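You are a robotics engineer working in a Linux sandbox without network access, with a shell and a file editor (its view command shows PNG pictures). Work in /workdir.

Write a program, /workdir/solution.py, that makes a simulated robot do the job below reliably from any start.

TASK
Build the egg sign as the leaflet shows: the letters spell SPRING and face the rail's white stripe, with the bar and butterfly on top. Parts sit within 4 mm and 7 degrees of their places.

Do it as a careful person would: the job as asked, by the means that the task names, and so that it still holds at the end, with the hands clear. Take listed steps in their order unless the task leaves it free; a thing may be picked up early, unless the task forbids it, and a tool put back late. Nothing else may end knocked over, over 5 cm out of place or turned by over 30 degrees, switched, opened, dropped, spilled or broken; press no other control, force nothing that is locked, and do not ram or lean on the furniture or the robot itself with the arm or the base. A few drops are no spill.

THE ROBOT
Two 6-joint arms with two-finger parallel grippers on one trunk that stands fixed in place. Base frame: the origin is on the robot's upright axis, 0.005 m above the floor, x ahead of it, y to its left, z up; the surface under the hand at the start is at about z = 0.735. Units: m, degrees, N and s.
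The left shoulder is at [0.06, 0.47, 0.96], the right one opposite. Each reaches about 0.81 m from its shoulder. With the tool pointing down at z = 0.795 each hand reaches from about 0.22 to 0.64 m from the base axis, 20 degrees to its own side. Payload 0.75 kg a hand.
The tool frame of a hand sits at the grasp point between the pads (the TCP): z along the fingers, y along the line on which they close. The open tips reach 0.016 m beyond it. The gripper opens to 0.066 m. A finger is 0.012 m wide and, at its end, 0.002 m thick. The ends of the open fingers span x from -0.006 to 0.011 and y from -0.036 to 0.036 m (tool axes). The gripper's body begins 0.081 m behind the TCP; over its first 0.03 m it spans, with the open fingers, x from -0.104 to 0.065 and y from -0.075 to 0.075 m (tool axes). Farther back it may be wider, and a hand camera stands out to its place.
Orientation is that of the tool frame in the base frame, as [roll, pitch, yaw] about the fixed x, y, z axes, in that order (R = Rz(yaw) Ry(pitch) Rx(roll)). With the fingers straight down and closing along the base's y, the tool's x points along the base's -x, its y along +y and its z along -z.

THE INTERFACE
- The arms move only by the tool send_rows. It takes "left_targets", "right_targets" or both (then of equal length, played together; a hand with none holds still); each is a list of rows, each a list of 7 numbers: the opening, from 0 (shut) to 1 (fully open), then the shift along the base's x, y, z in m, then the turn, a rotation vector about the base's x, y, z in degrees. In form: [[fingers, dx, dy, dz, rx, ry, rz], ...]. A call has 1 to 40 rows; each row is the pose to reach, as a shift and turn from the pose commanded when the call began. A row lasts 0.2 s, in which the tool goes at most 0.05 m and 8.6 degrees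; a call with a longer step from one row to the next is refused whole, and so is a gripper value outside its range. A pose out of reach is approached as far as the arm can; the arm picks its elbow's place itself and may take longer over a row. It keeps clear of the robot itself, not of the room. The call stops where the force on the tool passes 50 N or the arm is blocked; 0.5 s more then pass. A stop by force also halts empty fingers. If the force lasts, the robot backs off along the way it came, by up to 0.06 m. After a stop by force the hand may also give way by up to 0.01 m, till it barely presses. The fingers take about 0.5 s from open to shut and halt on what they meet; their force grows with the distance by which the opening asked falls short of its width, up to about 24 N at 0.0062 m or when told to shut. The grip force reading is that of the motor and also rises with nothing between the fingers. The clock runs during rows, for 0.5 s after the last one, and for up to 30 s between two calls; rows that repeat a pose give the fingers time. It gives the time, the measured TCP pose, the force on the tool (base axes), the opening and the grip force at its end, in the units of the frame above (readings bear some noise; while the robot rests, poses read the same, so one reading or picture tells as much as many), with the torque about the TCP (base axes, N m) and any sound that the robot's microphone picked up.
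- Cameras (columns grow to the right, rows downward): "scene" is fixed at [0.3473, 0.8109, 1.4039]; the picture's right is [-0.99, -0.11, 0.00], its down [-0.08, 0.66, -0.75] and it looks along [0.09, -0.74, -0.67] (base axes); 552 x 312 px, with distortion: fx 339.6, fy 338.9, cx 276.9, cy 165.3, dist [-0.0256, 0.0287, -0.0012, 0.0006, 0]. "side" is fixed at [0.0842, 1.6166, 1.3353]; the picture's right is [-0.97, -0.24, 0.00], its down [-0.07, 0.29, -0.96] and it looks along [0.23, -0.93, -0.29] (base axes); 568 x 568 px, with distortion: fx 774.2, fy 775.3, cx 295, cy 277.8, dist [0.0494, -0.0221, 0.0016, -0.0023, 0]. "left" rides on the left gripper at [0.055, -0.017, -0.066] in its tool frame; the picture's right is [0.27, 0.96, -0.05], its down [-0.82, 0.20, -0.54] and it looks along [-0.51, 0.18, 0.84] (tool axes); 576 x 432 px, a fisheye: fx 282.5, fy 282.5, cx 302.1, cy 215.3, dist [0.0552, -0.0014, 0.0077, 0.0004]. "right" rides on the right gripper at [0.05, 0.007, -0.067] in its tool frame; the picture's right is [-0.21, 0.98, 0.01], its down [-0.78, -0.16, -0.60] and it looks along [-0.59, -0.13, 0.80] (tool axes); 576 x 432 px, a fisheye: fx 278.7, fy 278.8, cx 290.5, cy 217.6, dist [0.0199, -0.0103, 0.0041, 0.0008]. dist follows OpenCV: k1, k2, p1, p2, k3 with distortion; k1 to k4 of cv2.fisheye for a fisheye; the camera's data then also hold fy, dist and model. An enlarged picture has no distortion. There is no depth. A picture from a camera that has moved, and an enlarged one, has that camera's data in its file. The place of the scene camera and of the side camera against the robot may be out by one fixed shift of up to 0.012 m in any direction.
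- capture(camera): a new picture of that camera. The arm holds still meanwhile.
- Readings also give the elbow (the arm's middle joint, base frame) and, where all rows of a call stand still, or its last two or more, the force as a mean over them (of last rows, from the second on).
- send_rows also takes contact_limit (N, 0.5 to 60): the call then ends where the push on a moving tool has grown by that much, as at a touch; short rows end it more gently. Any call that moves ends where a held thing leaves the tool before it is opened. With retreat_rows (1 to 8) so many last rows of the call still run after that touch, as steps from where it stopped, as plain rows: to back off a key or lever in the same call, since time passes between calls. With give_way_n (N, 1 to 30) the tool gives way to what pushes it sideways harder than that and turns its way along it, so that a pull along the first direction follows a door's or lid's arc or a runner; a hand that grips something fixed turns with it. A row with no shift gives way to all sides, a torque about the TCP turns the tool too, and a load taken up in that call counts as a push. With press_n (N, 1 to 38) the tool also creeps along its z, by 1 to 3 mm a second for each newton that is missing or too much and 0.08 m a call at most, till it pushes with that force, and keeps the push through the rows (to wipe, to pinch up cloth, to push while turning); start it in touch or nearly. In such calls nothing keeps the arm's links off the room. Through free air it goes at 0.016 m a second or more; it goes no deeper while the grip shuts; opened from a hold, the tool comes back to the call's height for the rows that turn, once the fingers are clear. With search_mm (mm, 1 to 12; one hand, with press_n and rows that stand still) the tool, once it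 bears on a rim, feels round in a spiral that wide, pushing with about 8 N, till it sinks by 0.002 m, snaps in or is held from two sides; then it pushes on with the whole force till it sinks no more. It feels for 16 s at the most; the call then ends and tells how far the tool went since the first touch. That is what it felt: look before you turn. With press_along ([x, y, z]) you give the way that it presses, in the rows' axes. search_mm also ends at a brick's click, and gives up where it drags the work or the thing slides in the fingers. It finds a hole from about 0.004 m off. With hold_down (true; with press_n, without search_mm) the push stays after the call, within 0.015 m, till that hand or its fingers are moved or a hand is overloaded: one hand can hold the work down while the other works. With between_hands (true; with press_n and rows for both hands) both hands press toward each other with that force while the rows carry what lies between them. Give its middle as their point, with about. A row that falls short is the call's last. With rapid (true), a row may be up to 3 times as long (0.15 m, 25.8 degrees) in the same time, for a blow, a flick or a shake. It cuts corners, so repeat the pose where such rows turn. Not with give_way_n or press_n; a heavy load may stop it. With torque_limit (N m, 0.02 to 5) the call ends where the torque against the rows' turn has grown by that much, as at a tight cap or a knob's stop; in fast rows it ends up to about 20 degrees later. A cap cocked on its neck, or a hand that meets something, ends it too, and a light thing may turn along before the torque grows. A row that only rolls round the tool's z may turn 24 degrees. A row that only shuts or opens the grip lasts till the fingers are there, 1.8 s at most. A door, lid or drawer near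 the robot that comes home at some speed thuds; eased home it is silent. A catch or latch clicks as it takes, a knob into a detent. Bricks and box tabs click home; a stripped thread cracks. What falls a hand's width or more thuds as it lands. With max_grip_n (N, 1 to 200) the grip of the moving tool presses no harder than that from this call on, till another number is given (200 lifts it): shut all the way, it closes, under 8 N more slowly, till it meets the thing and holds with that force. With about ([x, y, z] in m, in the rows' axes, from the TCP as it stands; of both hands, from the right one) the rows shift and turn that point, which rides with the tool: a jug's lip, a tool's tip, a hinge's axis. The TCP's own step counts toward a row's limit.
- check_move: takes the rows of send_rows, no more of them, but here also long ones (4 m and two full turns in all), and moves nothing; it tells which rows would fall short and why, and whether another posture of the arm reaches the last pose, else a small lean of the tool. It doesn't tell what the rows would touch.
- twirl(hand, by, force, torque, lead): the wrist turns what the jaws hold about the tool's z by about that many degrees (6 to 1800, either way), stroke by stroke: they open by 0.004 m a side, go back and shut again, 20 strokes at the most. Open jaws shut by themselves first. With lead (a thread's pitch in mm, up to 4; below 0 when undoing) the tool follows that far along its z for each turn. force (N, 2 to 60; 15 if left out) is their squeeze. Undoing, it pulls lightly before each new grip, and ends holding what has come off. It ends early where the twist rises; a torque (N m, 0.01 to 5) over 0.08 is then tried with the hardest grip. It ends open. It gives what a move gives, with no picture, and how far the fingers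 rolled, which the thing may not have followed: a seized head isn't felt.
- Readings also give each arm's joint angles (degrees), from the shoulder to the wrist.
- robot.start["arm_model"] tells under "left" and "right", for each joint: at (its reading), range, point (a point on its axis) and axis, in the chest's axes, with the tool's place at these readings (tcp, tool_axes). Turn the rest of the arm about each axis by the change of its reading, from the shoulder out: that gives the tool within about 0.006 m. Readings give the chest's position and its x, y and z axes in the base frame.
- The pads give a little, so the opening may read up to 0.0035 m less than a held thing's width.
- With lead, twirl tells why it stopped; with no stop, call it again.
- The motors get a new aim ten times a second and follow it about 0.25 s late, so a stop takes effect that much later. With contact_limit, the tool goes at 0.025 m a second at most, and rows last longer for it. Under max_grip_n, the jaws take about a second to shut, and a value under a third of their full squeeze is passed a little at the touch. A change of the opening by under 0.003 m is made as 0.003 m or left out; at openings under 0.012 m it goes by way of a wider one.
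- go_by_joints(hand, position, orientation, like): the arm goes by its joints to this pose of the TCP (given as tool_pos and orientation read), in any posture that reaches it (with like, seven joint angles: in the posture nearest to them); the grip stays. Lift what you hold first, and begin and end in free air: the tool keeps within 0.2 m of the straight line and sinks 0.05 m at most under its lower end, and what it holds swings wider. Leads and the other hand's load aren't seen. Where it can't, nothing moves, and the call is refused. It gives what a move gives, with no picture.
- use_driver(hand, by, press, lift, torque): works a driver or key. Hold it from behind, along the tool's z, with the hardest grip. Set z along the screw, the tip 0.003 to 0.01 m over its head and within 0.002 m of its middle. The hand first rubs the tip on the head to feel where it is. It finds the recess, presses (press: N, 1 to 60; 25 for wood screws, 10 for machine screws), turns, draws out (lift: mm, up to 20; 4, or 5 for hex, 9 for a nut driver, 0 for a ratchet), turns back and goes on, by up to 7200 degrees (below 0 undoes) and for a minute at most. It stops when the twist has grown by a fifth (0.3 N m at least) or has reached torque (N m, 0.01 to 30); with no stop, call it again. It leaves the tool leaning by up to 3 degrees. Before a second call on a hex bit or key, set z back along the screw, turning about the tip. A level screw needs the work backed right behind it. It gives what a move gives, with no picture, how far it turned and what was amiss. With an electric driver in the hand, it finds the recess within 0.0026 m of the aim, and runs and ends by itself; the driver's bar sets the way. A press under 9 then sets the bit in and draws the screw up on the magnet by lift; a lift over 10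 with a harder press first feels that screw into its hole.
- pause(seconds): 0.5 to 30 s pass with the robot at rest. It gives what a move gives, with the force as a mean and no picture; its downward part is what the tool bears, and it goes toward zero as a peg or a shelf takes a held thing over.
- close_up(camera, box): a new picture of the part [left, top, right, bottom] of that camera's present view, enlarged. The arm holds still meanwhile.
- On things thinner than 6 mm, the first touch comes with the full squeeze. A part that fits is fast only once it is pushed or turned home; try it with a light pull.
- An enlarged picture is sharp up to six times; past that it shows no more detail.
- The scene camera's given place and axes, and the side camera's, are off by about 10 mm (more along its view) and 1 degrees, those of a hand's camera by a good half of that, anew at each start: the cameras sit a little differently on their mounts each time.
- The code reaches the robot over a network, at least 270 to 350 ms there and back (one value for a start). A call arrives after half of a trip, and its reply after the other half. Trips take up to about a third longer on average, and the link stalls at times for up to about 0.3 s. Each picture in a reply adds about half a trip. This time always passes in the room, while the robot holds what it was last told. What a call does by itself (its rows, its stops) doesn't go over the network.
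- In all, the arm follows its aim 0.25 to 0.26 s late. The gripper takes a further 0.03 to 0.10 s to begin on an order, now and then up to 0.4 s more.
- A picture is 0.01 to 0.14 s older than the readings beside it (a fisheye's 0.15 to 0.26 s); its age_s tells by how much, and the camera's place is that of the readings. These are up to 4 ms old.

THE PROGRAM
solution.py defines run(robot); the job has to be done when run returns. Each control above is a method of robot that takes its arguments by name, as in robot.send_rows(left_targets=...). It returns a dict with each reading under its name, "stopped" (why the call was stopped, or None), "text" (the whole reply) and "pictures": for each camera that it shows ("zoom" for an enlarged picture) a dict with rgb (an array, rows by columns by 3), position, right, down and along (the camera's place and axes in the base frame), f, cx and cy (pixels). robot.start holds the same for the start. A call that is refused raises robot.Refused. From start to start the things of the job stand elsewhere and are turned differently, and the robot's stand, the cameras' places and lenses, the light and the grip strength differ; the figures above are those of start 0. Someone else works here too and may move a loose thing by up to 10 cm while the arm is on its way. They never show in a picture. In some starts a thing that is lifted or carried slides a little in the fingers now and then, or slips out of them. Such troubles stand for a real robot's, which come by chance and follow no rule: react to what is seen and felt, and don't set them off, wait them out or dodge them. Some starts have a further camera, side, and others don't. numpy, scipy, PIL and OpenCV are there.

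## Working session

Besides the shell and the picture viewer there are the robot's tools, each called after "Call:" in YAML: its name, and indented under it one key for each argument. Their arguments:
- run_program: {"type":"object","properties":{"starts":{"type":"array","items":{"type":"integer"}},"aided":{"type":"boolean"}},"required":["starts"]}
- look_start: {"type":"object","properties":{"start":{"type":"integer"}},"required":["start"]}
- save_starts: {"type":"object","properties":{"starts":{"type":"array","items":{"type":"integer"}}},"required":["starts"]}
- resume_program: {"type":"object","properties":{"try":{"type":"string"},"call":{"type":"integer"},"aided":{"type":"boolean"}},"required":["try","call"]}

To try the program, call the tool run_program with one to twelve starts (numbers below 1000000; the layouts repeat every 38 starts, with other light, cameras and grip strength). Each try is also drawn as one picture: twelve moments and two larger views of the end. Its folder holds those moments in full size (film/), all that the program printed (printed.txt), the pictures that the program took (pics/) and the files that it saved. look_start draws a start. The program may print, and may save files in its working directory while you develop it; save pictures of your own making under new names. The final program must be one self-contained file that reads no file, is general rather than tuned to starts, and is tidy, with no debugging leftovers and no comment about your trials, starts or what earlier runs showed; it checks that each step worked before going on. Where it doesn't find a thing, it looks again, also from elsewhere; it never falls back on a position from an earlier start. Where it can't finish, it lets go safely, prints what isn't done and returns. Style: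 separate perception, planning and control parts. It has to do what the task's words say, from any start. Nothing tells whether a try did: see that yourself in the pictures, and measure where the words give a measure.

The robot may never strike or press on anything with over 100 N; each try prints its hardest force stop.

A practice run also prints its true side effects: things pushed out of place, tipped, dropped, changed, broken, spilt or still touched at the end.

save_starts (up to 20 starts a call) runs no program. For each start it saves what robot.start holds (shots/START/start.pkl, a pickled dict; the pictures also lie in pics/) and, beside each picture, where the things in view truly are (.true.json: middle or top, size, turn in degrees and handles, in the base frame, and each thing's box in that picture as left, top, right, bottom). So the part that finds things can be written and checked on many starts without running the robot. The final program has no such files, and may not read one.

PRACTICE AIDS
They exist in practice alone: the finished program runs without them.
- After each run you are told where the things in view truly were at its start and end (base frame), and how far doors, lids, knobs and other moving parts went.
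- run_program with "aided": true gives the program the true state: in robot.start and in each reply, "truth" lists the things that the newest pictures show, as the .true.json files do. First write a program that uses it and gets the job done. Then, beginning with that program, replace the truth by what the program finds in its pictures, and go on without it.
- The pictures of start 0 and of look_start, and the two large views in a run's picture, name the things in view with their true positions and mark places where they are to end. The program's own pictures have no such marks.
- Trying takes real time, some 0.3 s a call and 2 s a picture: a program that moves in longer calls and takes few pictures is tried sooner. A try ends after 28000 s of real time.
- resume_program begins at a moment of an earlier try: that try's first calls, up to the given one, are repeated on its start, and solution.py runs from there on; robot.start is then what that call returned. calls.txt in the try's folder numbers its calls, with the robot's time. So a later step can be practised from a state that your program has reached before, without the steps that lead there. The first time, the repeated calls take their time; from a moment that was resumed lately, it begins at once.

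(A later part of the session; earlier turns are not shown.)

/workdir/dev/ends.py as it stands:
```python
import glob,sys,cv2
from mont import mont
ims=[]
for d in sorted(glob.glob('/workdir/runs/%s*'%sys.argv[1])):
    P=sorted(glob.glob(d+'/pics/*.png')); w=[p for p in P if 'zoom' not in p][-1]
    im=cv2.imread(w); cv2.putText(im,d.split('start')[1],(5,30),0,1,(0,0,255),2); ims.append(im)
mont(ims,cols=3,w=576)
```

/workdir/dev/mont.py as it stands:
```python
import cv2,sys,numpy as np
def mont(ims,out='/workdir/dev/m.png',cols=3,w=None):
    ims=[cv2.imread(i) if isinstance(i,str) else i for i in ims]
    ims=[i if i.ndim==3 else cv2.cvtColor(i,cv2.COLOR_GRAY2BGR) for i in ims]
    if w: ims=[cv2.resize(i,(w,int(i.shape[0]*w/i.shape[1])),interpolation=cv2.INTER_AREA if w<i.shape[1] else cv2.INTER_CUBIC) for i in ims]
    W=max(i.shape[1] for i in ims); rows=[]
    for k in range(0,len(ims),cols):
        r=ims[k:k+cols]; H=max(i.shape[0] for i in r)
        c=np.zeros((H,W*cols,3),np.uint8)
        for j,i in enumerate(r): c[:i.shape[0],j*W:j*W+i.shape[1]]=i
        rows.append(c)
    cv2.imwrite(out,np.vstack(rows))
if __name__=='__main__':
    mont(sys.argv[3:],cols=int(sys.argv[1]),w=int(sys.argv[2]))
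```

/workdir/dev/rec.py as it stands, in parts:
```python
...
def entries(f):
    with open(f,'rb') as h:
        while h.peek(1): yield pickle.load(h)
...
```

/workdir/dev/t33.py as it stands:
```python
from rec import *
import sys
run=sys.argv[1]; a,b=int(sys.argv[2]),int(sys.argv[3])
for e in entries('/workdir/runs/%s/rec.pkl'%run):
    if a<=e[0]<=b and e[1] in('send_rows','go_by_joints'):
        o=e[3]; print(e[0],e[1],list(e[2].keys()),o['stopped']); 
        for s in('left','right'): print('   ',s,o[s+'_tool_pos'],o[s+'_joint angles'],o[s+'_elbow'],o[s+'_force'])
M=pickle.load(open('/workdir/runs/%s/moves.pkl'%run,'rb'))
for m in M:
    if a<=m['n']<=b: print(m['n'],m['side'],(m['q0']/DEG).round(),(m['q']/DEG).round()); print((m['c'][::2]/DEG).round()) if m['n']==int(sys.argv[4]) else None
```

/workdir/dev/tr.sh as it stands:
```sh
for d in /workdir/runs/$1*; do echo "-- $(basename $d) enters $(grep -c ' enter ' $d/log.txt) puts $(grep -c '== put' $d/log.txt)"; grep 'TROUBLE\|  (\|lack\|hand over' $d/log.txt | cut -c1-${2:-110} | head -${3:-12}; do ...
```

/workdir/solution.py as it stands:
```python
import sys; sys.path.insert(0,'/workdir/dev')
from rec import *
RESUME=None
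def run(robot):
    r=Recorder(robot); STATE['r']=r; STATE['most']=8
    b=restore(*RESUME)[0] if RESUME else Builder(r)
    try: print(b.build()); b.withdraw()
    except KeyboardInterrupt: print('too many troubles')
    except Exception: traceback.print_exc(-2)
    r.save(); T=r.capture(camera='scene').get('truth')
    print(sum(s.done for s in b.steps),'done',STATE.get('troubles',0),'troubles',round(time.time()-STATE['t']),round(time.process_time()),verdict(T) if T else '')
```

Call:
run_program:
  starts: [212,207,214,215,216,218,219,220,221,222,223,224]
  aided: true

```text
start 212: the program ran to its end; ended at 1318 s after 714 calls; force stops 0; side effects: none; picture: runs/033_start212/film.png
truly, at the start (base frame, m): slotted sign rail middle [0.637, 0.085, 0.756], turned -156.0 degrees; top bar middle [0.628, 0.358, 0.766], turned 164.0 degrees; wooden butterfly middle [0.692, 0.282, 0.794], turned -93.0 degrees; beaded spindle middle [0.495, 0.294, 0.82], turned -16.0 degrees; beaded spindle middle [0.588, 0.288, 0.82], turned -98.0 degrees; letter egg middle [0.596, -0.253, 0.79], turned 91.0 degrees; letter egg middle [0.595, -0.176, 0.79], turned -89.0 degrees; letter egg middle [0.473, -0.331, 0.79], turned 91.0 degrees; letter egg middle [0.472, -0.255, 0.79], turned -89.0 degrees; letter egg middle [0.47, -0.178, 0.79], turned -89.0 degrees; letter egg middle [0.597, -0.329, 0.79], turned -89.0 degrees; spray bottle middle [0.529, 0.568, 0.877], turned -11.0 degrees; letter board middle [0.544, -0.254, 0.755], turned -89.0 degrees
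truly, at the end (base frame, m): slotted sign rail middle [0.45, 0.065, 0.756], turned -97.0 degrees; top bar middle [0.45, 0.065, 0.868], turned 83.0 degrees; wooden butterfly middle [0.45, 0.065, 0.894], turned -99.0 degrees; beaded spindle middle [0.469, 0.226, 0.815], turned -22.0 degrees; beaded spindle middle [0.432, -0.096, 0.815], turned -82.0 degrees; letter egg middle [0.464, 0.186, 0.791], turned -97.0 degrees; letter egg middle [0.459, 0.138, 0.791], turned -97.0 degrees; letter egg middle [0.453, 0.089, 0.791], turned -96.0 degrees; letter egg middle [0.447, 0.041, 0.791], turned -96.0 degrees; letter egg middle [0.442, -0.008, 0.791], turned -97.0 degrees; letter egg middle [0.437, -0.056, 0.791], turned -97.0 degrees; spray bottle middle [0.529, 0.568, 0.877], turned -11.0 degrees
Setback: the right arm was stopped: stopped in row 9 (right hand): the held thing left the tool; the commanded pose is now the measured one.
Setback: lost sight of the rail.
Setback: the right arm was stopped: stopped in row 10 (right hand): the held thing left the tool; the commanded pose is now the measured one.
Setback: lost sight of the rail.
Setback: the right arm was stopped: stopped in row 8 (right hand): the held thing left the tool; the commanded pose is now the measured one.
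Setback: lost sight of the rail.
Setback: the right arm was stopped: stopped in row 4 (right hand): the held thing left the tool; the commanded pose is now the measured one.
Setback: lost sight of the rail.
True
10 done 8 troubles 1412 128 GOOD 1.9mm 2deg

start 207: the program ran to its end; ended at 872 s after 508 calls; force stops 0; side effects: none; picture: runs/033_start207/film.png
truly, at the start (base frame, m): slotted sign rail middle [0.478, 0.015, 0.744], turned -29.0 degrees; top bar middle [0.397, 0.306, 0.746], turned 101.0 degrees; wooden butterfly middle [0.441, 0.333, 0.778], turned -86.0 degrees; beaded spindle middle [0.265, 0.31, 0.802], turned -75.0 degrees; beaded spindle middle [0.348, 0.321, 0.802], turned -116.0 degrees; letter egg middle [0.454, -0.262, 0.774], turned 120.0 degrees; letter egg middle [0.323, -0.251, 0.774], turned -63.0 degrees; letter egg middle [0.423, -0.201, 0.774], turned 117.0 degrees; letter egg middle [0.354, -0.313, 0.774], turned -63.0 degrees; letter egg middle [0.485, -0.324, 0.774], turned -63.0 degrees; letter egg middle [0.385, -0.374, 0.774], turned 117.0 degrees; letter board middle [0.413, -0.283, 0.743], turned -63.0 degrees; spindle board middle [0.363, 0.356, 0.746], turned -82.0 degrees
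truly, at the end (base frame, m): slotted sign rail middle [0.424, -0.02, 0.744], turned -37.0 degrees; top bar middle [0.424, -0.02, 0.844], turned -37.0 degrees; wooden butterfly middle [0.424, -0.02, 0.868], turned -37.0 degrees; beaded spindle middle [0.308, 0.068, 0.797], turned 66.0 degrees; beaded spindle middle [0.54, -0.107, 0.797], turned -89.0 degrees; letter egg middle [0.337, 0.047, 0.775], turned -36.0 degrees; letter egg middle [0.372, 0.02, 0.775], turned -38.0 degrees; letter egg middle [0.406, -0.006, 0.775], turned -38.0 degrees; letter egg middle [0.441, -0.032, 0.775], turned -37.0 degrees; letter egg middle [0.476, -0.059, 0.775], turned -38.0 degrees; letter egg middle [0.511, -0.086, 0.775], turned -38.0 degrees; spindle board middle [0.362, 0.356, 0.746], turned -82.0 degrees; spray bottle middle [0.569, -0.549, 0.867], turned -85.0 degrees; letter board middle [0.411, -0.284, 0.743], turned -63.0 degrees
True
10 done 0 troubles 1072 83 GOOD 1.5mm 1deg

start 214: the program ran to its end; ended at 869 s after 509 calls; force stops 0; side effects: none; picture: runs/033_start214/film.png
truly, at the start (base frame, m): slotted sign rail middle [0.542, 0.033, 0.756], turned 24.0 degrees; top bar middle [0.555, 0.285, 0.766], turned 174.0 degrees; wooden butterfly middle [0.632, 0.221, 0.792], turned 97.0 degrees; beaded spindle middle [0.445, 0.197, 0.817], turned -105.0 degrees; beaded spindle middle [0.534, 0.208, 0.817], turned -107.0 degrees; letter egg middle [0.521, -0.431, 0.788], turned -115.0 degrees; letter egg middle [0.444, -0.314, 0.788], turned -116.0 degrees; letter egg middle [0.413, -0.381, 0.788], turned -115.0 degrees; letter egg middle [0.475, -0.248, 0.788], turned 65.0 degrees; letter egg middle [0.583, -0.298, 0.788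], turned 65.0 degrees; letter egg middle [0.552, -0.364, 0.788], turned 65.0 degrees; letter board middle [0.507, -0.343, 0.755], turned -115.0 degrees; spindle board middle [0.549, 0.245, 0.758], turned -83.0 degrees
truly, at the end (base frame, m): slotted sign rail middle [0.405, -0.046, 0.756], turned 71.0 degrees; top bar middle [0.406, -0.047, 0.863], turned 72.0 degrees; wooden butterfly middle [0.405, -0.047, 0.888], turned 71.0 degrees; beaded spindle middle [0.356, -0.193, 0.812], turned -85.0 degrees; beaded spindle middle [0.454, 0.1, 0.812], turned -162.0 degrees; letter egg middle [0.368, -0.156, 0.789], turned 72.0 degrees; letter egg middle [0.383, -0.113, 0.789], turned 71.0 degrees; letter egg middle [0.398, -0.068, 0.789], turned 71.0 degrees; letter egg middle [0.413, -0.024, 0.789], turned 71.0 degrees; letter egg middle [0.427, 0.02, 0.789], turned 71.0 degrees; letter egg middle [0.442, 0.064, 0.789], turned 71.0 degrees; spray bottle middle [0.572, 0.471, 0.878], turned 46.0 degrees
True
10 done 0 troubles 1022 91 GOOD 1.7mm 1deg

start 215: the program ran to its end; ended at 920 s after 515 calls; force stops 0; side effects: none; picture: runs/033_start215/film.png
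truly, at the start (base frame, m): slotted sign rail middle [0.532, 0.021, 0.755], turned 13.0 degrees; top bar middle [0.519, 0.353, 0.757], turned 101.0 degrees; wooden butterfly middle [0.579, 0.349, 0.793], turned 103.0 degrees; beaded spindle middle [0.386, 0.303, 0.82], turned 25.0 degrees; beaded spindle middle [0.477, 0.325, 0.82], turned -172.0 degrees; letter egg middle [0.355, -0.321, 0.789], turned -97.0 degrees; letter egg middle [0.48, -0.329, 0.789], turned -95.0 degrees; letter egg middle [0.485, -0.252, 0.789], turned -94.0 degrees; letter egg middle [0.349, -0.398, 0.789], turned -94.0 degrees; letter egg middle [0.36, -0.244, 0.789], turned -96.0 degrees; letter egg middle [0.475, -0.407, 0.789], turned -92.0 degrees; letter board middle [0.428, -0.326, 0.754], turned -94.0 degrees; spray bottle middle [0.801, -0.377, 0.876], turned 151.0 degrees
truly, at the end (base frame, m): slotted sign rail middle [0.386, -0.005, 0.755], turned 57.0 degrees; top bar middle [0.386, -0.005, 0.868], turned 57.0 degrees; wooden butterfly middle [0.386, -0.005, 0.894], turned 56.0 degrees; beaded spindle middle [0.296, -0.142, 0.814], turned 11.0 degrees; beaded spindle middle [0.475, 0.132, 0.814], turned -39.0 degrees; letter egg middle [0.319, -0.107, 0.79], turned 56.0 degrees; letter egg middle [0.346, -0.066, 0.79], turned 56.0 degrees; letter egg middle [0.373, -0.025, 0.79], turned 56.0 degrees; letter egg middle [0.399, 0.016, 0.79], turned 56.0 degrees; letter egg middle [0.426, 0.057, 0.79], turned 56.0 degrees; letter egg middle [0.453, 0.099, 0.79], turned 56.0 degrees; letter board middle [0.428, -0.326, 0.754], turned -94.0 degrees
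True
10 done 0 troubles 1056 88 GOOD 1.1mm 1deg

start 216: the program ran to its end; ended at 890 s after 498 calls; force stops 0; side effects: none; picture: runs/033_start216/film.png
truly, at the start (base frame, m): slotted sign rail middle [0.448, -0.123, 0.755], turned -157.0 degrees; top bar middle [0.488, 0.191, 0.764], turned -180.0 degrees; wooden butterfly middle [0.557, 0.104, 0.789], turned 80.0 degrees; beaded spindle middle [0.379, 0.122, 0.813], turned 2.0 degrees; beaded spindle middle [0.463, 0.114, 0.813], turned 118.0 degrees; letter egg middle [0.331, -0.353, 0.786], turned -119.0 degrees; letter egg middle [0.297, -0.414, 0.786], turned 61.0 degrees; letter egg middle [0.396, -0.469, 0.786], turned 61.0 degrees; letter egg middle [0.463, -0.347, 0.786], turned 61.0 degrees; letter egg middle [0.365, -0.292, 0.786], turned 61.0 degrees; letter egg middle [0.43, -0.408, 0.786], turned -119.0 degrees; spindle board middle [0.485, 0.145, 0.757], turned -96.0 degrees; letter board middle [0.388, -0.385, 0.754], turned -119.0 degrees
truly, at the end (base frame, m): slotted sign rail middle [0.43, -0.01, 0.755], turned -178.0 degrees; top bar middle [0.43, -0.01, 0.857], turned -178.0 degrees; wooden butterfly middle [0.43, -0.01, 0.88], turned -178.0 degrees; beaded spindle middle [0.283, -0.016, 0.808], turned -77.0 degrees; beaded spindle middle [0.577, -0.005, 0.808], turned 157.0 degrees; letter egg middle [0.54, -0.006, 0.786], turned -179.0 degrees; letter egg middle [0.496, -0.007, 0.786], turned -179.0 degrees; letter egg middle [0.451, -0.01, 0.786], turned -178.0 degrees; letter egg middle [0.408, -0.011, 0.786], turned -178.0 degrees; letter egg middle [0.363, -0.013, 0.786], turned -178.0 degrees; letter egg middle [0.319, -0.015, 0.786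], turned -178.0 degrees; letter board middle [0.387, -0.385, 0.754], turned -119.0 degrees
True
10 done 0 troubles 1066 96 GOOD 1.5mm 1deg

start 218: the program ran to its end; ended at 905 s after 533 calls; force stops 0; side effects: none; picture: runs/033_start218/film.png
truly, at the start (base frame, m): slotted sign rail middle [0.513, 0.011, 0.757], turned 150.0 degrees; top bar middle [0.482, 0.328, 0.762], turned 16.0 degrees; wooden butterfly middle [0.545, 0.222, 0.795], turned 83.0 degrees; beaded spindle middle [0.346, 0.246, 0.822], turned 10.0 degrees; beaded spindle middle [0.44, 0.235, 0.822], turned -174.0 degrees; letter egg middle [0.307, -0.197, 0.791], turned -89.0 degrees; letter egg middle [0.31, -0.275, 0.791], turned 89.0 degrees; letter egg middle [0.436, -0.269, 0.791], turned -88.0 degrees; letter egg middle [0.433, -0.192, 0.791], turned -88.0 degrees; letter egg middle [0.313, -0.352, 0.791], turned -88.0 degrees; letter egg middle [0.439, -0.347, 0.791], turned 92.0 degrees; letter board middle [0.383, -0.272, 0.757], turned -88.0 degrees; spindle board middle [0.466, 0.269, 0.76], turned -97.0 degrees
truly, at the end (base frame, m): slotted sign rail middle [0.442, -0.037, 0.757], turned 167.0 degrees; top bar middle [0.442, -0.037, 0.871], turned 167.0 degrees; wooden butterfly middle [0.442, -0.037, 0.897], turned 167.0 degrees; beaded spindle middle [0.282, 0.0, 0.817], turned -87.0 degrees; beaded spindle middle [0.602, -0.075, 0.817], turned -133.0 degrees; letter egg middle [0.563, -0.065, 0.792], turned 166.0 degrees; letter egg middle [0.514, -0.054, 0.792], turned 166.0 degrees; letter egg middle [0.466, -0.043, 0.792], turned 166.0 degrees; letter egg middle [0.418, -0.032, 0.792], turned 167.0 degrees; letter egg middle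 [0.37, -0.02, 0.792], turned 166.0 degrees; letter egg middle [0.321, -0.01, 0.792], turned 167.0 degrees; letter board middle [0.383, -0.272, 0.757], turned -88.0 degrees
True
10 done 0 troubles 1071 86 GOOD 1.3mm 1deg

start 219: the program ran to its end; ended at 881 s after 523 calls; force stops 0; side effects: none; picture: runs/033_start219/film.png
truly, at the start (base frame, m): slotted sign rail middle [0.465, -0.097, 0.748], turned 153.0 degrees; top bar middle [0.521, 0.237, 0.758], turned 166.0 degrees; wooden butterfly middle [0.604, 0.125, 0.786], turned 77.0 degrees; beaded spindle middle [0.414, 0.168, 0.812], turned 47.0 degrees; beaded spindle middle [0.504, 0.148, 0.812], turned 105.0 degrees; letter egg middle [0.339, -0.348, 0.782], turned -98.0 degrees; letter egg middle [0.472, -0.29, 0.782], turned 82.0 degrees; letter egg middle [0.45, -0.44, 0.782], turned -98.0 degrees; letter egg middle [0.328, -0.423, 0.782], turned -98.0 degrees; letter egg middle [0.461, -0.365, 0.782], turned -98.0 degrees; letter egg middle [0.35, -0.273, 0.782], turned 82.0 degrees; letter board middle [0.41, -0.358, 0.748], turned -98.0 degrees; spindle board middle [0.531, 0.178, 0.751], turned -103.0 degrees; spray bottle middle [0.723, -0.457, 0.87], turned 117.0 degrees
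truly, at the end (base frame, m): slotted sign rail middle [0.441, -0.028, 0.748], turned 177.0 degrees; top bar middle [0.441, -0.027, 0.859], turned 177.0 degrees; wooden butterfly middle [0.441, -0.027, 0.885], turned -3.0 degrees; beaded spindle middle [0.281, -0.02, 0.807], turned -19.0 degrees; beaded spindle middle [0.601, -0.036, 0.807], turned 146.0 degrees; letter egg middle [0.561, -0.034, 0.783], turned 176.0 degrees; letter egg middle [0.513, -0.031, 0.783], turned 177.0 degrees; letter egg middle [0.465, -0.029, 0.783], turned 177.0 degrees; letter egg middle [0.417, -0.026, 0.783], turned 177.0 degrees; letter egg middle [0.369, -0.024, 0.783], turned 177.0 degrees; letter egg middle [0.321, -0.021, 0.783], turned 177.0 degrees; letter board middle [0.409, -0.358, 0.748], turned -99.0 degrees
True
10 done 0 troubles 1045 94 GOOD 1.0mm 1deg

start 220: the program ran to its end; ended at 908 s after 541 calls; force stops 0; side effects: none; picture: runs/033_start220/film.png
truly, at the start (base frame, m): slotted sign rail middle [0.51, 0.038, 0.754], turned -175.0 degrees; top bar middle [0.481, 0.381, 0.762], turned -12.0 degrees; wooden butterfly middle [0.604, 0.268, 0.793], turned 86.0 degrees; beaded spindle middle [0.399, 0.28, 0.821], turned -72.0 degrees; beaded spindle middle [0.496, 0.274, 0.821], turned 3.0 degrees; letter egg middle [0.522, -0.316, 0.789], turned 90.0 degrees; letter egg middle [0.395, -0.401, 0.789], turned 92.0 degrees; letter egg middle [0.39, -0.241, 0.789], turned 92.0 degrees; letter egg middle [0.519, -0.236, 0.789], turned -88.0 degrees; letter egg middle [0.525, -0.396, 0.789], turned -88.0 degrees; letter egg middle [0.393, -0.321, 0.789], turned 92.0 degrees; spindle board middle [0.52, 0.31, 0.757], turned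 -94.0 degrees; letter board middle [0.468, -0.318, 0.753], turned -88.0 degrees
truly, at the end (base frame, m): slotted sign rail middle [0.378, -0.003, 0.754], turned -93.0 degrees; top bar middle [0.378, -0.004, 0.871], turned -93.0 degrees; wooden butterfly middle [0.379, -0.004, 0.898], turned 86.0 degrees; beaded spindle middle [0.369, -0.172, 0.815], turned -42.0 degrees; beaded spindle middle [0.387, 0.165, 0.815], turned 4.0 degrees; letter egg middle [0.385, 0.124, 0.79], turned -94.0 degrees; letter egg middle [0.382, 0.073, 0.79], turned -93.0 degrees; letter egg middle [0.38, 0.022, 0.79], turned -93.0 degrees; letter egg middle [0.377, -0.028, 0.79], turned -93.0 degrees; letter egg middle [0.374, -0.079, 0.79], turned -93.0 degrees; letter egg middle [0.371, -0.131, 0.79], turned -93.0 degrees
True
10 done 0 troubles 1079 91 GOOD 1.3mm 1deg

start 221: the program ran to its end; ended at 881 s after 512 calls; force stops 0; side effects: none; picture: runs/033_start221/film.png
truly, at the start (base frame, m): slotted sign rail middle [0.527, 0.082, 0.76], turned -29.0 degrees; top bar middle [0.591, 0.436, 0.77], turned 170.0 degrees; wooden butterfly middle [0.571, 0.349, 0.796], turned -93.0 degrees; beaded spindle middle [0.381, 0.359, 0.822], turned -18.0 degrees; beaded spindle middle [0.471, 0.354, 0.822], turned 108.0 degrees; letter egg middle [0.447, -0.219, 0.793], turned -94.0 degrees; letter egg middle [0.567, -0.228, 0.793], turned -94.0 degrees; letter egg middle [0.572, -0.154, 0.793], turned -94.0 degrees; letter egg middle [0.441, -0.293, 0.793], turned -94.0 degrees; letter egg middle [0.561, -0.302, 0.793], turned -97.0 degrees; letter egg middle [0.452, -0.145, 0.793], turned 86.0 degrees; letter board middle [0.517, -0.225,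 0.759], turned -94.0 degrees; spindle board middle [0.493, 0.388, 0.762], turned -93.0 degrees
truly, at the end (base frame, m): slotted sign rail middle [0.361, 0.082, 0.76], turned -89.0 degrees; top bar middle [0.362, 0.082, 0.868], turned 91.0 degrees; wooden butterfly middle [0.362, 0.082, 0.894], turned -88.0 degrees; beaded spindle middle [0.358, 0.238, 0.817], turned -14.0 degrees; beaded spindle middle [0.364, -0.074, 0.817], turned 110.0 degrees; letter egg middle [0.359, 0.2, 0.794], turned -89.0 degrees; letter egg middle [0.36, 0.153, 0.794], turned -89.0 degrees; letter egg middle [0.361, 0.106, 0.794], turned -89.0 degrees; letter egg middle [0.362, 0.059, 0.794], turned -89.0 degrees; letter egg middle [0.363, 0.012, 0.794], turned -89.0 degrees; letter egg middle [0.363, -0.036, 0.794], turned -89.0 degrees; spindle board middle [0.493, 0.388, 0.762], turned -93.0 degrees
True
10 done 0 troubles 1035 88 GOOD 1.1mm 1deg

start 222: the program ran to its end; ended at 968 s after 532 calls; force stops 0; side effects: none; picture: runs/033_start222/film.png
truly, at the start (base frame, m): slotted sign rail middle [0.513, 0.079, 0.762], turned 141.0 degrees; top bar middle [0.577, 0.448, 0.769], turned 138.0 degrees; wooden butterfly middle [0.591, 0.357, 0.798], turned 87.0 degrees; beaded spindle middle [0.402, 0.367, 0.823], turned 29.0 degrees; beaded spindle middle [0.492, 0.362, 0.823], turned -9.0 degrees; letter egg middle [0.418, -0.247, 0.794], turned 70.0 degrees; letter egg middle [0.505, -0.357, 0.794], turned -110.0 degrees; letter egg middle [0.53, -0.288, 0.794], turned 70.0 degrees; letter egg middle [0.393, -0.316, 0.794], turned -110.0 degrees; letter egg middle [0.556, -0.219, 0.794], turned 74.0 degrees; letter egg middle [0.444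, -0.178, 0.794], turned 70.0 degrees; letter board middle [0.484, -0.271, 0.761], turned -110.0 degrees; spindle board middle [0.513, 0.396, 0.764], turned -93.0 degrees
truly, at the end (base frame, m): slotted sign rail middle [0.358, 0.06, 0.762], turned 95.0 degrees; top bar middle [0.358, 0.06, 0.869], turned -85.0 degrees; wooden butterfly middle [0.358, 0.06, 0.894], turned -85.0 degrees; beaded spindle middle [0.343, 0.215, 0.818], turned -132.0 degrees; beaded spindle middle [0.372, -0.094, 0.818], turned -25.0 degrees; letter egg middle [0.369, -0.056, 0.795], turned 95.0 degrees; letter egg middle [0.364, -0.009, 0.795], turned 95.0 degrees; letter egg middle [0.36, 0.037, 0.795], turned 94.0 degrees; letter egg middle [0.356, 0.084, 0.795], turned 95.0 degrees; letter egg middle [0.352, 0.13, 0.795], turned 94.0 degrees; letter egg middle [0.347, 0.177, 0.795], turned 94.0 degrees
True
10 done 0 troubles 1115 98 GOOD 1.7mm 1deg

start 223: the program ran to its end; ended at 1243 s after 717 calls; force stops 0; side effects: none; picture: runs/033_start223/film.png
truly, at the start (base frame, m): slotted sign rail middle [0.473, 0.112, 0.747], turned 76.0 degrees; top bar middle [0.668, 0.432, 0.749], turned -98.0 degrees; wooden butterfly middle [0.614, 0.384, 0.786], turned -91.0 degrees; beaded spindle middle [0.41, 0.378, 0.814], turned -129.0 degrees; beaded spindle middle [0.507, 0.381, 0.814], turned -51.0 degrees; letter egg middle [0.651, -0.263, 0.782], turned -72.0 degrees; letter egg middle [0.479, -0.152, 0.782], turned 108.0 degrees; letter egg middle [0.503, -0.228, 0.782], turned 108.0 degrees; letter egg middle [0.626, -0.187, 0.782], turned -72.0 degrees; letter egg middle [0.528, -0.303, 0.782], turned -72.0 degrees; letter egg middle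 [0.601, -0.112, 0.782], turned -72.0 degrees; letter board middle [0.575, -0.204, 0.747], turned -72.0 degrees; spindle board middle [0.527, 0.419, 0.75], turned -88.0 degrees
truly, at the end (base frame, m): slotted sign rail middle [0.461, 0.093, 0.747], turned 77.0 degrees; top bar middle [0.462, 0.093, 0.863], turned -103.0 degrees; wooden butterfly middle [0.462, 0.092, 0.891], turned -103.0 degrees; beaded spindle middle [0.423, -0.07, 0.808], turned -129.0 degrees; beaded spindle middle [0.5, 0.256, 0.808], turned 114.0 degrees; letter egg middle [0.432, -0.03, 0.783], turned 77.0 degrees; letter egg middle [0.444, 0.02, 0.783], turned 76.0 degrees; letter egg middle [0.455, 0.069, 0.783], turned 76.0 degrees; letter egg middle [0.467, 0.117, 0.783], turned 77.0 degrees; letter egg middle [0.479, 0.166, 0.783], turned 77.0 degrees; letter egg middle [0.49, 0.215, 0.783], turned 77.0 degrees; spray bottle middle [0.486, 0.627, 0.868], turned 171.0 degrees
True
10 done 0 troubles 1370 125 GOOD 1.4mm 1deg

start 224: the program ran to its end; ended at 919 s after 515 calls; force stops 0; side effects: none; picture: runs/033_start224/film.png
truly, at the start (base frame, m): slotted sign rail middle [0.459, 0.033, 0.76], turned 51.0 degrees; top bar middle [0.47, 0.371, 0.767], turned -173.0 degrees; wooden butterfly middle [0.496, 0.273, 0.796], turned -91.0 degrees; beaded spindle middle [0.31, 0.27, 0.821], turned -98.0 degrees; beaded spindle middle [0.398, 0.272, 0.821], turned 93.0 degrees; letter egg middle [0.508, -0.228, 0.792], turned 86.0 degrees; letter egg middle [0.38, -0.364, 0.792], turned 86.0 degrees; letter egg middle [0.391, -0.219, 0.792], turned 83.0 degrees; letter egg middle [0.503, -0.3, 0.792], turned -94.0 degrees; letter egg middle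 [0.385, -0.292, 0.792], turned -94.0 degrees; letter egg middle [0.497, -0.373, 0.792], turned 86.0 degrees; letter board middle [0.454, -0.297, 0.76], turned -94.0 degrees; spindle board middle [0.417, 0.306, 0.763], turned -89.0 degrees
truly, at the end (base frame, m): slotted sign rail middle [0.324, 0.018, 0.76], turned 90.0 degrees; top bar middle [0.325, 0.018, 0.866], turned 91.0 degrees; wooden butterfly middle [0.325, 0.018, 0.891], turned -88.0 degrees; beaded spindle middle [0.323, 0.171, 0.816], turned 78.0 degrees; beaded spindle middle [0.325, -0.135, 0.816], turned 92.0 degrees; letter egg middle [0.325, -0.097, 0.793], turned 90.0 degrees; letter egg middle [0.325, -0.05, 0.793], turned 90.0 degrees; letter egg middle [0.325, -0.005, 0.793], turned 90.0 degrees; letter egg middle [0.324, 0.042, 0.793], turned 90.0 degrees; letter egg middle [0.324, 0.088, 0.793], turned 90.0 degrees; letter egg middle [0.323, 0.134, 0.793], turned 90.0 degrees; spindle board middle [0.416, 0.306, 0.763], turned -89.0 degrees; letter board middle [0.453, -0.297, 0.76], turned -94.0 degrees
True
10 done 0 troubles 1085 89 GOOD 1.8mm 2deg
```

```bash
cd /workdir && cp dev/sol_032.py solution.py; bash dev/tr.sh 033 130 20 | grep -v "true: slotted"; grep -v "scores\|chose\|calibrate\|step size" runs/033_start212/log.txt | head -56 | cut -c1-150
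```

```text
-- 033_start207 enters 14 puts 10
-- 033_start212 enters 20 puts 11
#55 TROUBLE the right arm was stopped: stopped in row 9 (right hand): the held thing left the tool; the commanded pose is now the 
#59 TROUBLE lost sight of the rail
#82 TROUBLE the right arm was stopped: stopped in row 10 (right hand): the held thing left the tool; the commanded pose is now the
#86 TROUBLE lost sight of the rail
#108 TROUBLE the right arm was stopped: stopped in row 8 (right hand): the held thing left the tool; the commanded pose is now the
#112 TROUBLE lost sight of the rail
#135 TROUBLE the right arm was stopped: stopped in row 4 (right hand): the held thing left the tool; the commanded pose is now the
#142 TROUBLE lost sight of the rail
-- 033_start214 enters 10 puts 10
#330 lack lack=7.185
-- 033_start215 enters 10 puts 10
-- 033_start216 enters 10 puts 10
-- 033_start218 enters 11 puts 10
-- 033_start219 enters 10 puts 10
-- 033_start220 enters 17 puts 10
-- 033_start221 enters 11 puts 10
-- 033_start222 enters 11 puts 10
-- 033_start223 enters 25 puts 13
#280 lack lack=3.943
#292 == hand over egg I cost=6.12
#293 lack lack=4.144
#352 == hand over egg N cost=5.931
#453 lack lack=3.551
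#466 == hand over egg G cost=5.931
#467 lack lack=6.802
-- 033_start224 enters 13 puts 10
#37 DONE rai 1,1,1/-0 | let 0,0,2/-0 | spi -1,1,2/-0 | bar 1,2,0/-0 tilt 13/0 89s
#40 == slide -140.0,-20.0,0.0/0.0,0.0,40.0 side=right
#49 grip -0.3,0.8,-1.1/-0.0,0.2,-0.1 op39.9 F-4,-5,3
#50 shut op34.5 F-6,-6,4 width=0.03467
#51   (true: slotted sign rail moved [-19. -14.   0.])
#55 TROUBLE the right arm was stopped: stopped in row 9 (right hand): the held thing left the tool; the commanded pose is now the measured one
#55 == slide -120.0,-20.0,0.0/0.0,0.0,40.0 side=right
#59 look lost=['rail']
#59 TROUBLE lost sight of the rail
#65 == slide -160.0,-20.0,0.0/-0.0,0.0,60.0 side=right
#76 grip 0.1,0.2,-1.2/0.1,-0.0,0.0 op39.9 F-4,-4,2
#77 shut op34.5 F-2,-2,3 width=0.03467
#78   (true: slotted sign rail moved [-23. -18.   0.])
#82 TROUBLE the right arm was stopped: stopped in row 10 (right hand): the held thing left the tool; the commanded pose is now the measured one
#82 == slide -100.0,0.0,0.0/-0.0,-0.0,30.0 side=right
#86 look lost=['rail']
#86 TROUBLE lost sight of the rail
#92 == slide -120.0,0.0,0.0/0.0,0.0,30.0 side=right
#102 grip 0.9,0.7,-0.9/-0.1,0.0,0.2 op39.9 F-4,-4,2
#103 shut op34.5 F-5,-4,2 width=0.03466
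#104   (true: slotted sign rail moved [-21. -11.   0.])
#108 TROUBLE the right arm was stopped: stopped in row 8 (right hand): the held thing left the tool; the commanded pose is now the measured one
#108 == slide -80.0,0.0,0.0/-0.0,-0.0,30.0 side=right
#112 look lost=['rail']
#112 TROUBLE lost sight of the rail
#118 == slide -120.0,20.0,0.0/0.0,0.0,40.0 side=right
#130 grip -0.2,-1.5,-0.7/-0.3,0.4,-0.0 op39.9 F-1,-0,0
#131 shut op34.5 F-2,-3,1 width=0.03466
#132   (true: slotted sign rail moved [-65.  -2.   0.])
#132 slid -11.2,7.5,-3.2/-0.8,-0.0,2.9 op40.2 F5,3,-0
#135 TROUBLE the right arm was stopped: stopped in row 4 (right hand): the held thing left the tool; the commanded pose is now the measured one
#135 out -0.5,-3.6,13.5/0.0,0.0,0.0 room=29.95
#137 == slide 0.0,0.0,0.0/-0.0,0.0,-10.0 side=left
#142 look lost=['rail']
#142 TROUBLE lost sight of the rail
#147 == slide -60.0,20.0,0.0/0.0,0.0,20.0 side=left
#157 grip 0.7,0.9,-0.1/-0.1,-0.2,-0.4 op39.9 F-5,4,1
#158 shut op34.5 F-5,3,1 width=0.03464
#159   (true: slotted sign rail moved [-56.  25.   0.])
#159 slid -3.3,-4.5,0.9/-0.6,-0.1,-0.6 op34.5 F5,-2,-4
#165 == take egg S side=right cost=4.076 grasp=0
#179 grip -0.1,0.7,0.2/0.1,-0.0,-0.1 op24.3 F1,-0,-2
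#180 shut op8.1 F-1,0,-0 width=0.008305
#181 lifted op8.1 F1,-0,-1
#181 == put egg S cost=4.082 home=False
#182 out 0.2,-2.3,27.8/0.0,0.0,0.0 room=34.89
#189   tips at=[[-2.3, -0.4, 51.3]] angle=0.9432
#194   tips at=[[3.1, -2.0, 15.1]] angle=1.259
#197 enter 0.8,0.8,6.5/0.2,0.0,-0.3 op8.1 F-0,-2,1
#201   tips at=[[1.0, -0.7, 8.1]] angle=0.4772
#202 home 0.0,-0.1,-0.2/-0.2,0.1,0.1 op8.1 F-2,-1,5
#206   tips at=[[0.7, -0.4, 0.8]] angle=0.5982
#214   tips at=[[-0.0, -0.6, 0.8]] angle=0.4661
#214 == take egg S side=left cost=0.04938 grasp=8
#228 grip 0.7,-0.7,0.6/-0.1,-0.0,-0.1 op24.6 F-1,0,1
#229 shut op8.4 F-0,2,1 width=0.008305
```

```bash
cd /workdir/dev && export OMP_NUM_THREADS=1; ls -l --time-style=full-iso sol_032.py ends.py ../runs/032_start206/{printed.txt,solution.py} ../runs/033_start212/{printed.txt,solution.py} | cut -c30-; python t33.py 033_start212 49 53 0 | grep -v "^    left"; cat > t37.py <<'E'
from rec import *
import sys
for e in entries('/workdir/runs/%s/rec.pkl'%sys.argv[1]):
    if e[0] in map(int,sys.argv[2:]): print(e[0],[ (k,np.round(v,3)[[0,-1]],len(v)) for k,v in e[2].items()]); print(e[3]['text'][:300]); print([t for t in e[3].get('truth') or [] if 'rail' in t['name']])
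E
python t37.py 033_start212 50 51 52; python mont.py 3 560 ../runs/033_start212/ov/04[2-6].jpg ../runs/033_start212/film/0[34]*.png;  ls ../runs/033_start212/film/
```

```text
23 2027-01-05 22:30:59.336867968 +0000 ../runs/032_start206/printed.txt
80 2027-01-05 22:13:03.711830293 +0000 ../runs/032_start206/solution.py
46 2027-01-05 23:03:09.260949369 +0000 ../runs/033_start212/printed.txt
58 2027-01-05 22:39:36.895166086 +0000 ../runs/033_start212/solution.py
12 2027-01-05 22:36:39.053207084 +0000 ends.py
80 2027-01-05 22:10:22.621947863 +0000 sol_032.py
49 send_rows ['right_targets'] None
    right [0.5326, 0.0145, 0.7779] [49.5, 64.8, 0.0, 41.5, -17.6, 47.4, 34.4] [0.2529, -0.244, 1.0339] [-3.7, -4.6, 3.1]
50 send_rows ['right_targets'] None
    right [0.5324, 0.015, 0.7779] [49.5, 64.8, 0.0, 41.3, -17.4, 47.5, 34.4] [0.2529, -0.244, 1.0339] [-6.2, -6.1, 4.1]
51 send_rows ['right_targets'] stopped in row 9 (right hand): the held thing left the tool; the commanded pose is now the measured one
    right [0.5016, -0.0226, 0.7867] [46.2, 49.5, 0.0, 71.0, -5.1, 28.5, 7.5] [0.245, -0.2781, 1.1101] [1.3, 0.8, -0.1]
52 send_rows ['right_targets'] None
    right [0.5015, -0.0221, 0.7869] [46.2, 49.5, 0.0, 70.9, -4.9, 28.5, 7.5] [0.245, -0.2781, 1.1101] [0.7, -0.5, -1.3]
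53 send_rows ['right_targets'] None
    right [0.5014, -0.0217, 0.7873] [46.2, 49.5, 0.0, 70.9, -4.9, 28.4, 7.5] [0.245, -0.2781, 1.1101] [0.1, -0.1, -0.8]
49 right [ 50.  73.  34. -18.  47.  35.] [ 49.  76.  30. -18.  47.  35.]
50 right [ 49.  76.  30. -18.  47.  35.] [ 49.  76.  30. -17.  47.  34.]
51 right [ 49.  76.  30. -17.  47.  34.] [46. 61. 60. -5. 29.  8.]
52 right [46. 61. 60. -5. 29.  8.] [46. 61. 60. -5. 28.  8.]
53 right [46. 61. 60. -5. 28.  8.] [46. 61. 60. -5. 28.  8.]
50 [('right_targets', array([[0., 0., 0., 0., 0., 0., 0.],
       [0., 0., 0., 0., 0., 0., 0.]]), 3)]
clock: 129.1
left_tool_pos: [0.2595, 0.4526, 1.1259]
left_orientation: [-178.0, 0.0, -179.4]
left_force: [1.5, -1.3, 1.2]
left_mean force: [1.73, -0.92, 1.32]
left_moment: [-0.04, 0.02, 0.04]
left_opening: 0.066
left_finger_force: 0.0
left_joint angles: [3.0, -28.6, 0.0, 104.4, 2.1, 104.1, 4.1]
left
[{'name': 'slotted sign rail', 'centre': [0.637, 0.085, 0.756], 'size': [0.353, 0.078, 0.027], 'yaw': -156.0, 'tilt': 0, 'foot_top_z': [0.742, 0.769]}]
51 [('right_targets', array([[ 0.   , -0.001, -0.001,  0.016,  0.834, -0.734,  0.935],
       [ 0.   , -0.07 , -0.07 ,  0.007, -0.802, -1.123, 39.831]]), 18)]
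clock: 132.1
left_tool_pos: [0.2595, 0.4525, 1.126]
left_orientation: [-178.0, 0.0, -179.4]
left_force: [1.2, -0.1, 0.5]
left_moment: [-0.04, 0.03, 0.01]
left_opening: 0.066
left_finger_force: 0.0
left_joint angles: [3.0, -28.6, 0.0, 104.4, 2.1, 104.1, 4.1]
left_elbow: [-0.0313, 0.4749, 1.2519]
righ
[{'name': 'slotted sign rail', 'centre': [0.618, 0.071, 0.756], 'size': [0.353, 0.078, 0.027], 'yaw': -151.0, 'tilt': 0, 'foot_top_z': [0.742, 0.769]}]
52 [('right_targets', array([[ 0.   ,  0.002,  0.002,  0.006,  0.434, -0.402, -0.006],
       [ 0.   ,  0.003,  0.003,  0.011,  0.868, -0.805, -0.012]]), 2)]
clock: 133.4
left_tool_pos: [0.2595, 0.4525, 1.126]
left_orientation: [-178.0, 0.0, -179.4]
left_force: [0.8, 0.6, 0.3]
left_moment: [0.01, 0.03, -0.02]
left_opening: 0.066
left_finger_force: 0.0
left_joint angles: [3.0, -28.6, 0.0, 104.4, 2.1, 104.1, 4.1]
left_elbow: [-0.0313, 0.4749, 1.2519]
right
[{'name': 'slotted sign rail', 'centre': [0.618, 0.071, 0.756], 'size': [0.353, 0.078, 0.027], 'yaw': -151.0, 'tilt': 0, 'foot_top_z': [0.742, 0.769]}]
00_0s.png
01_42s.png
02_84s.png
03_140s.png
04_209s.png
05_305s.png
06_477s.png
07_665s.png
08_865s.png
09_1019s.png
10_1194s.png
11_1318s.png
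```

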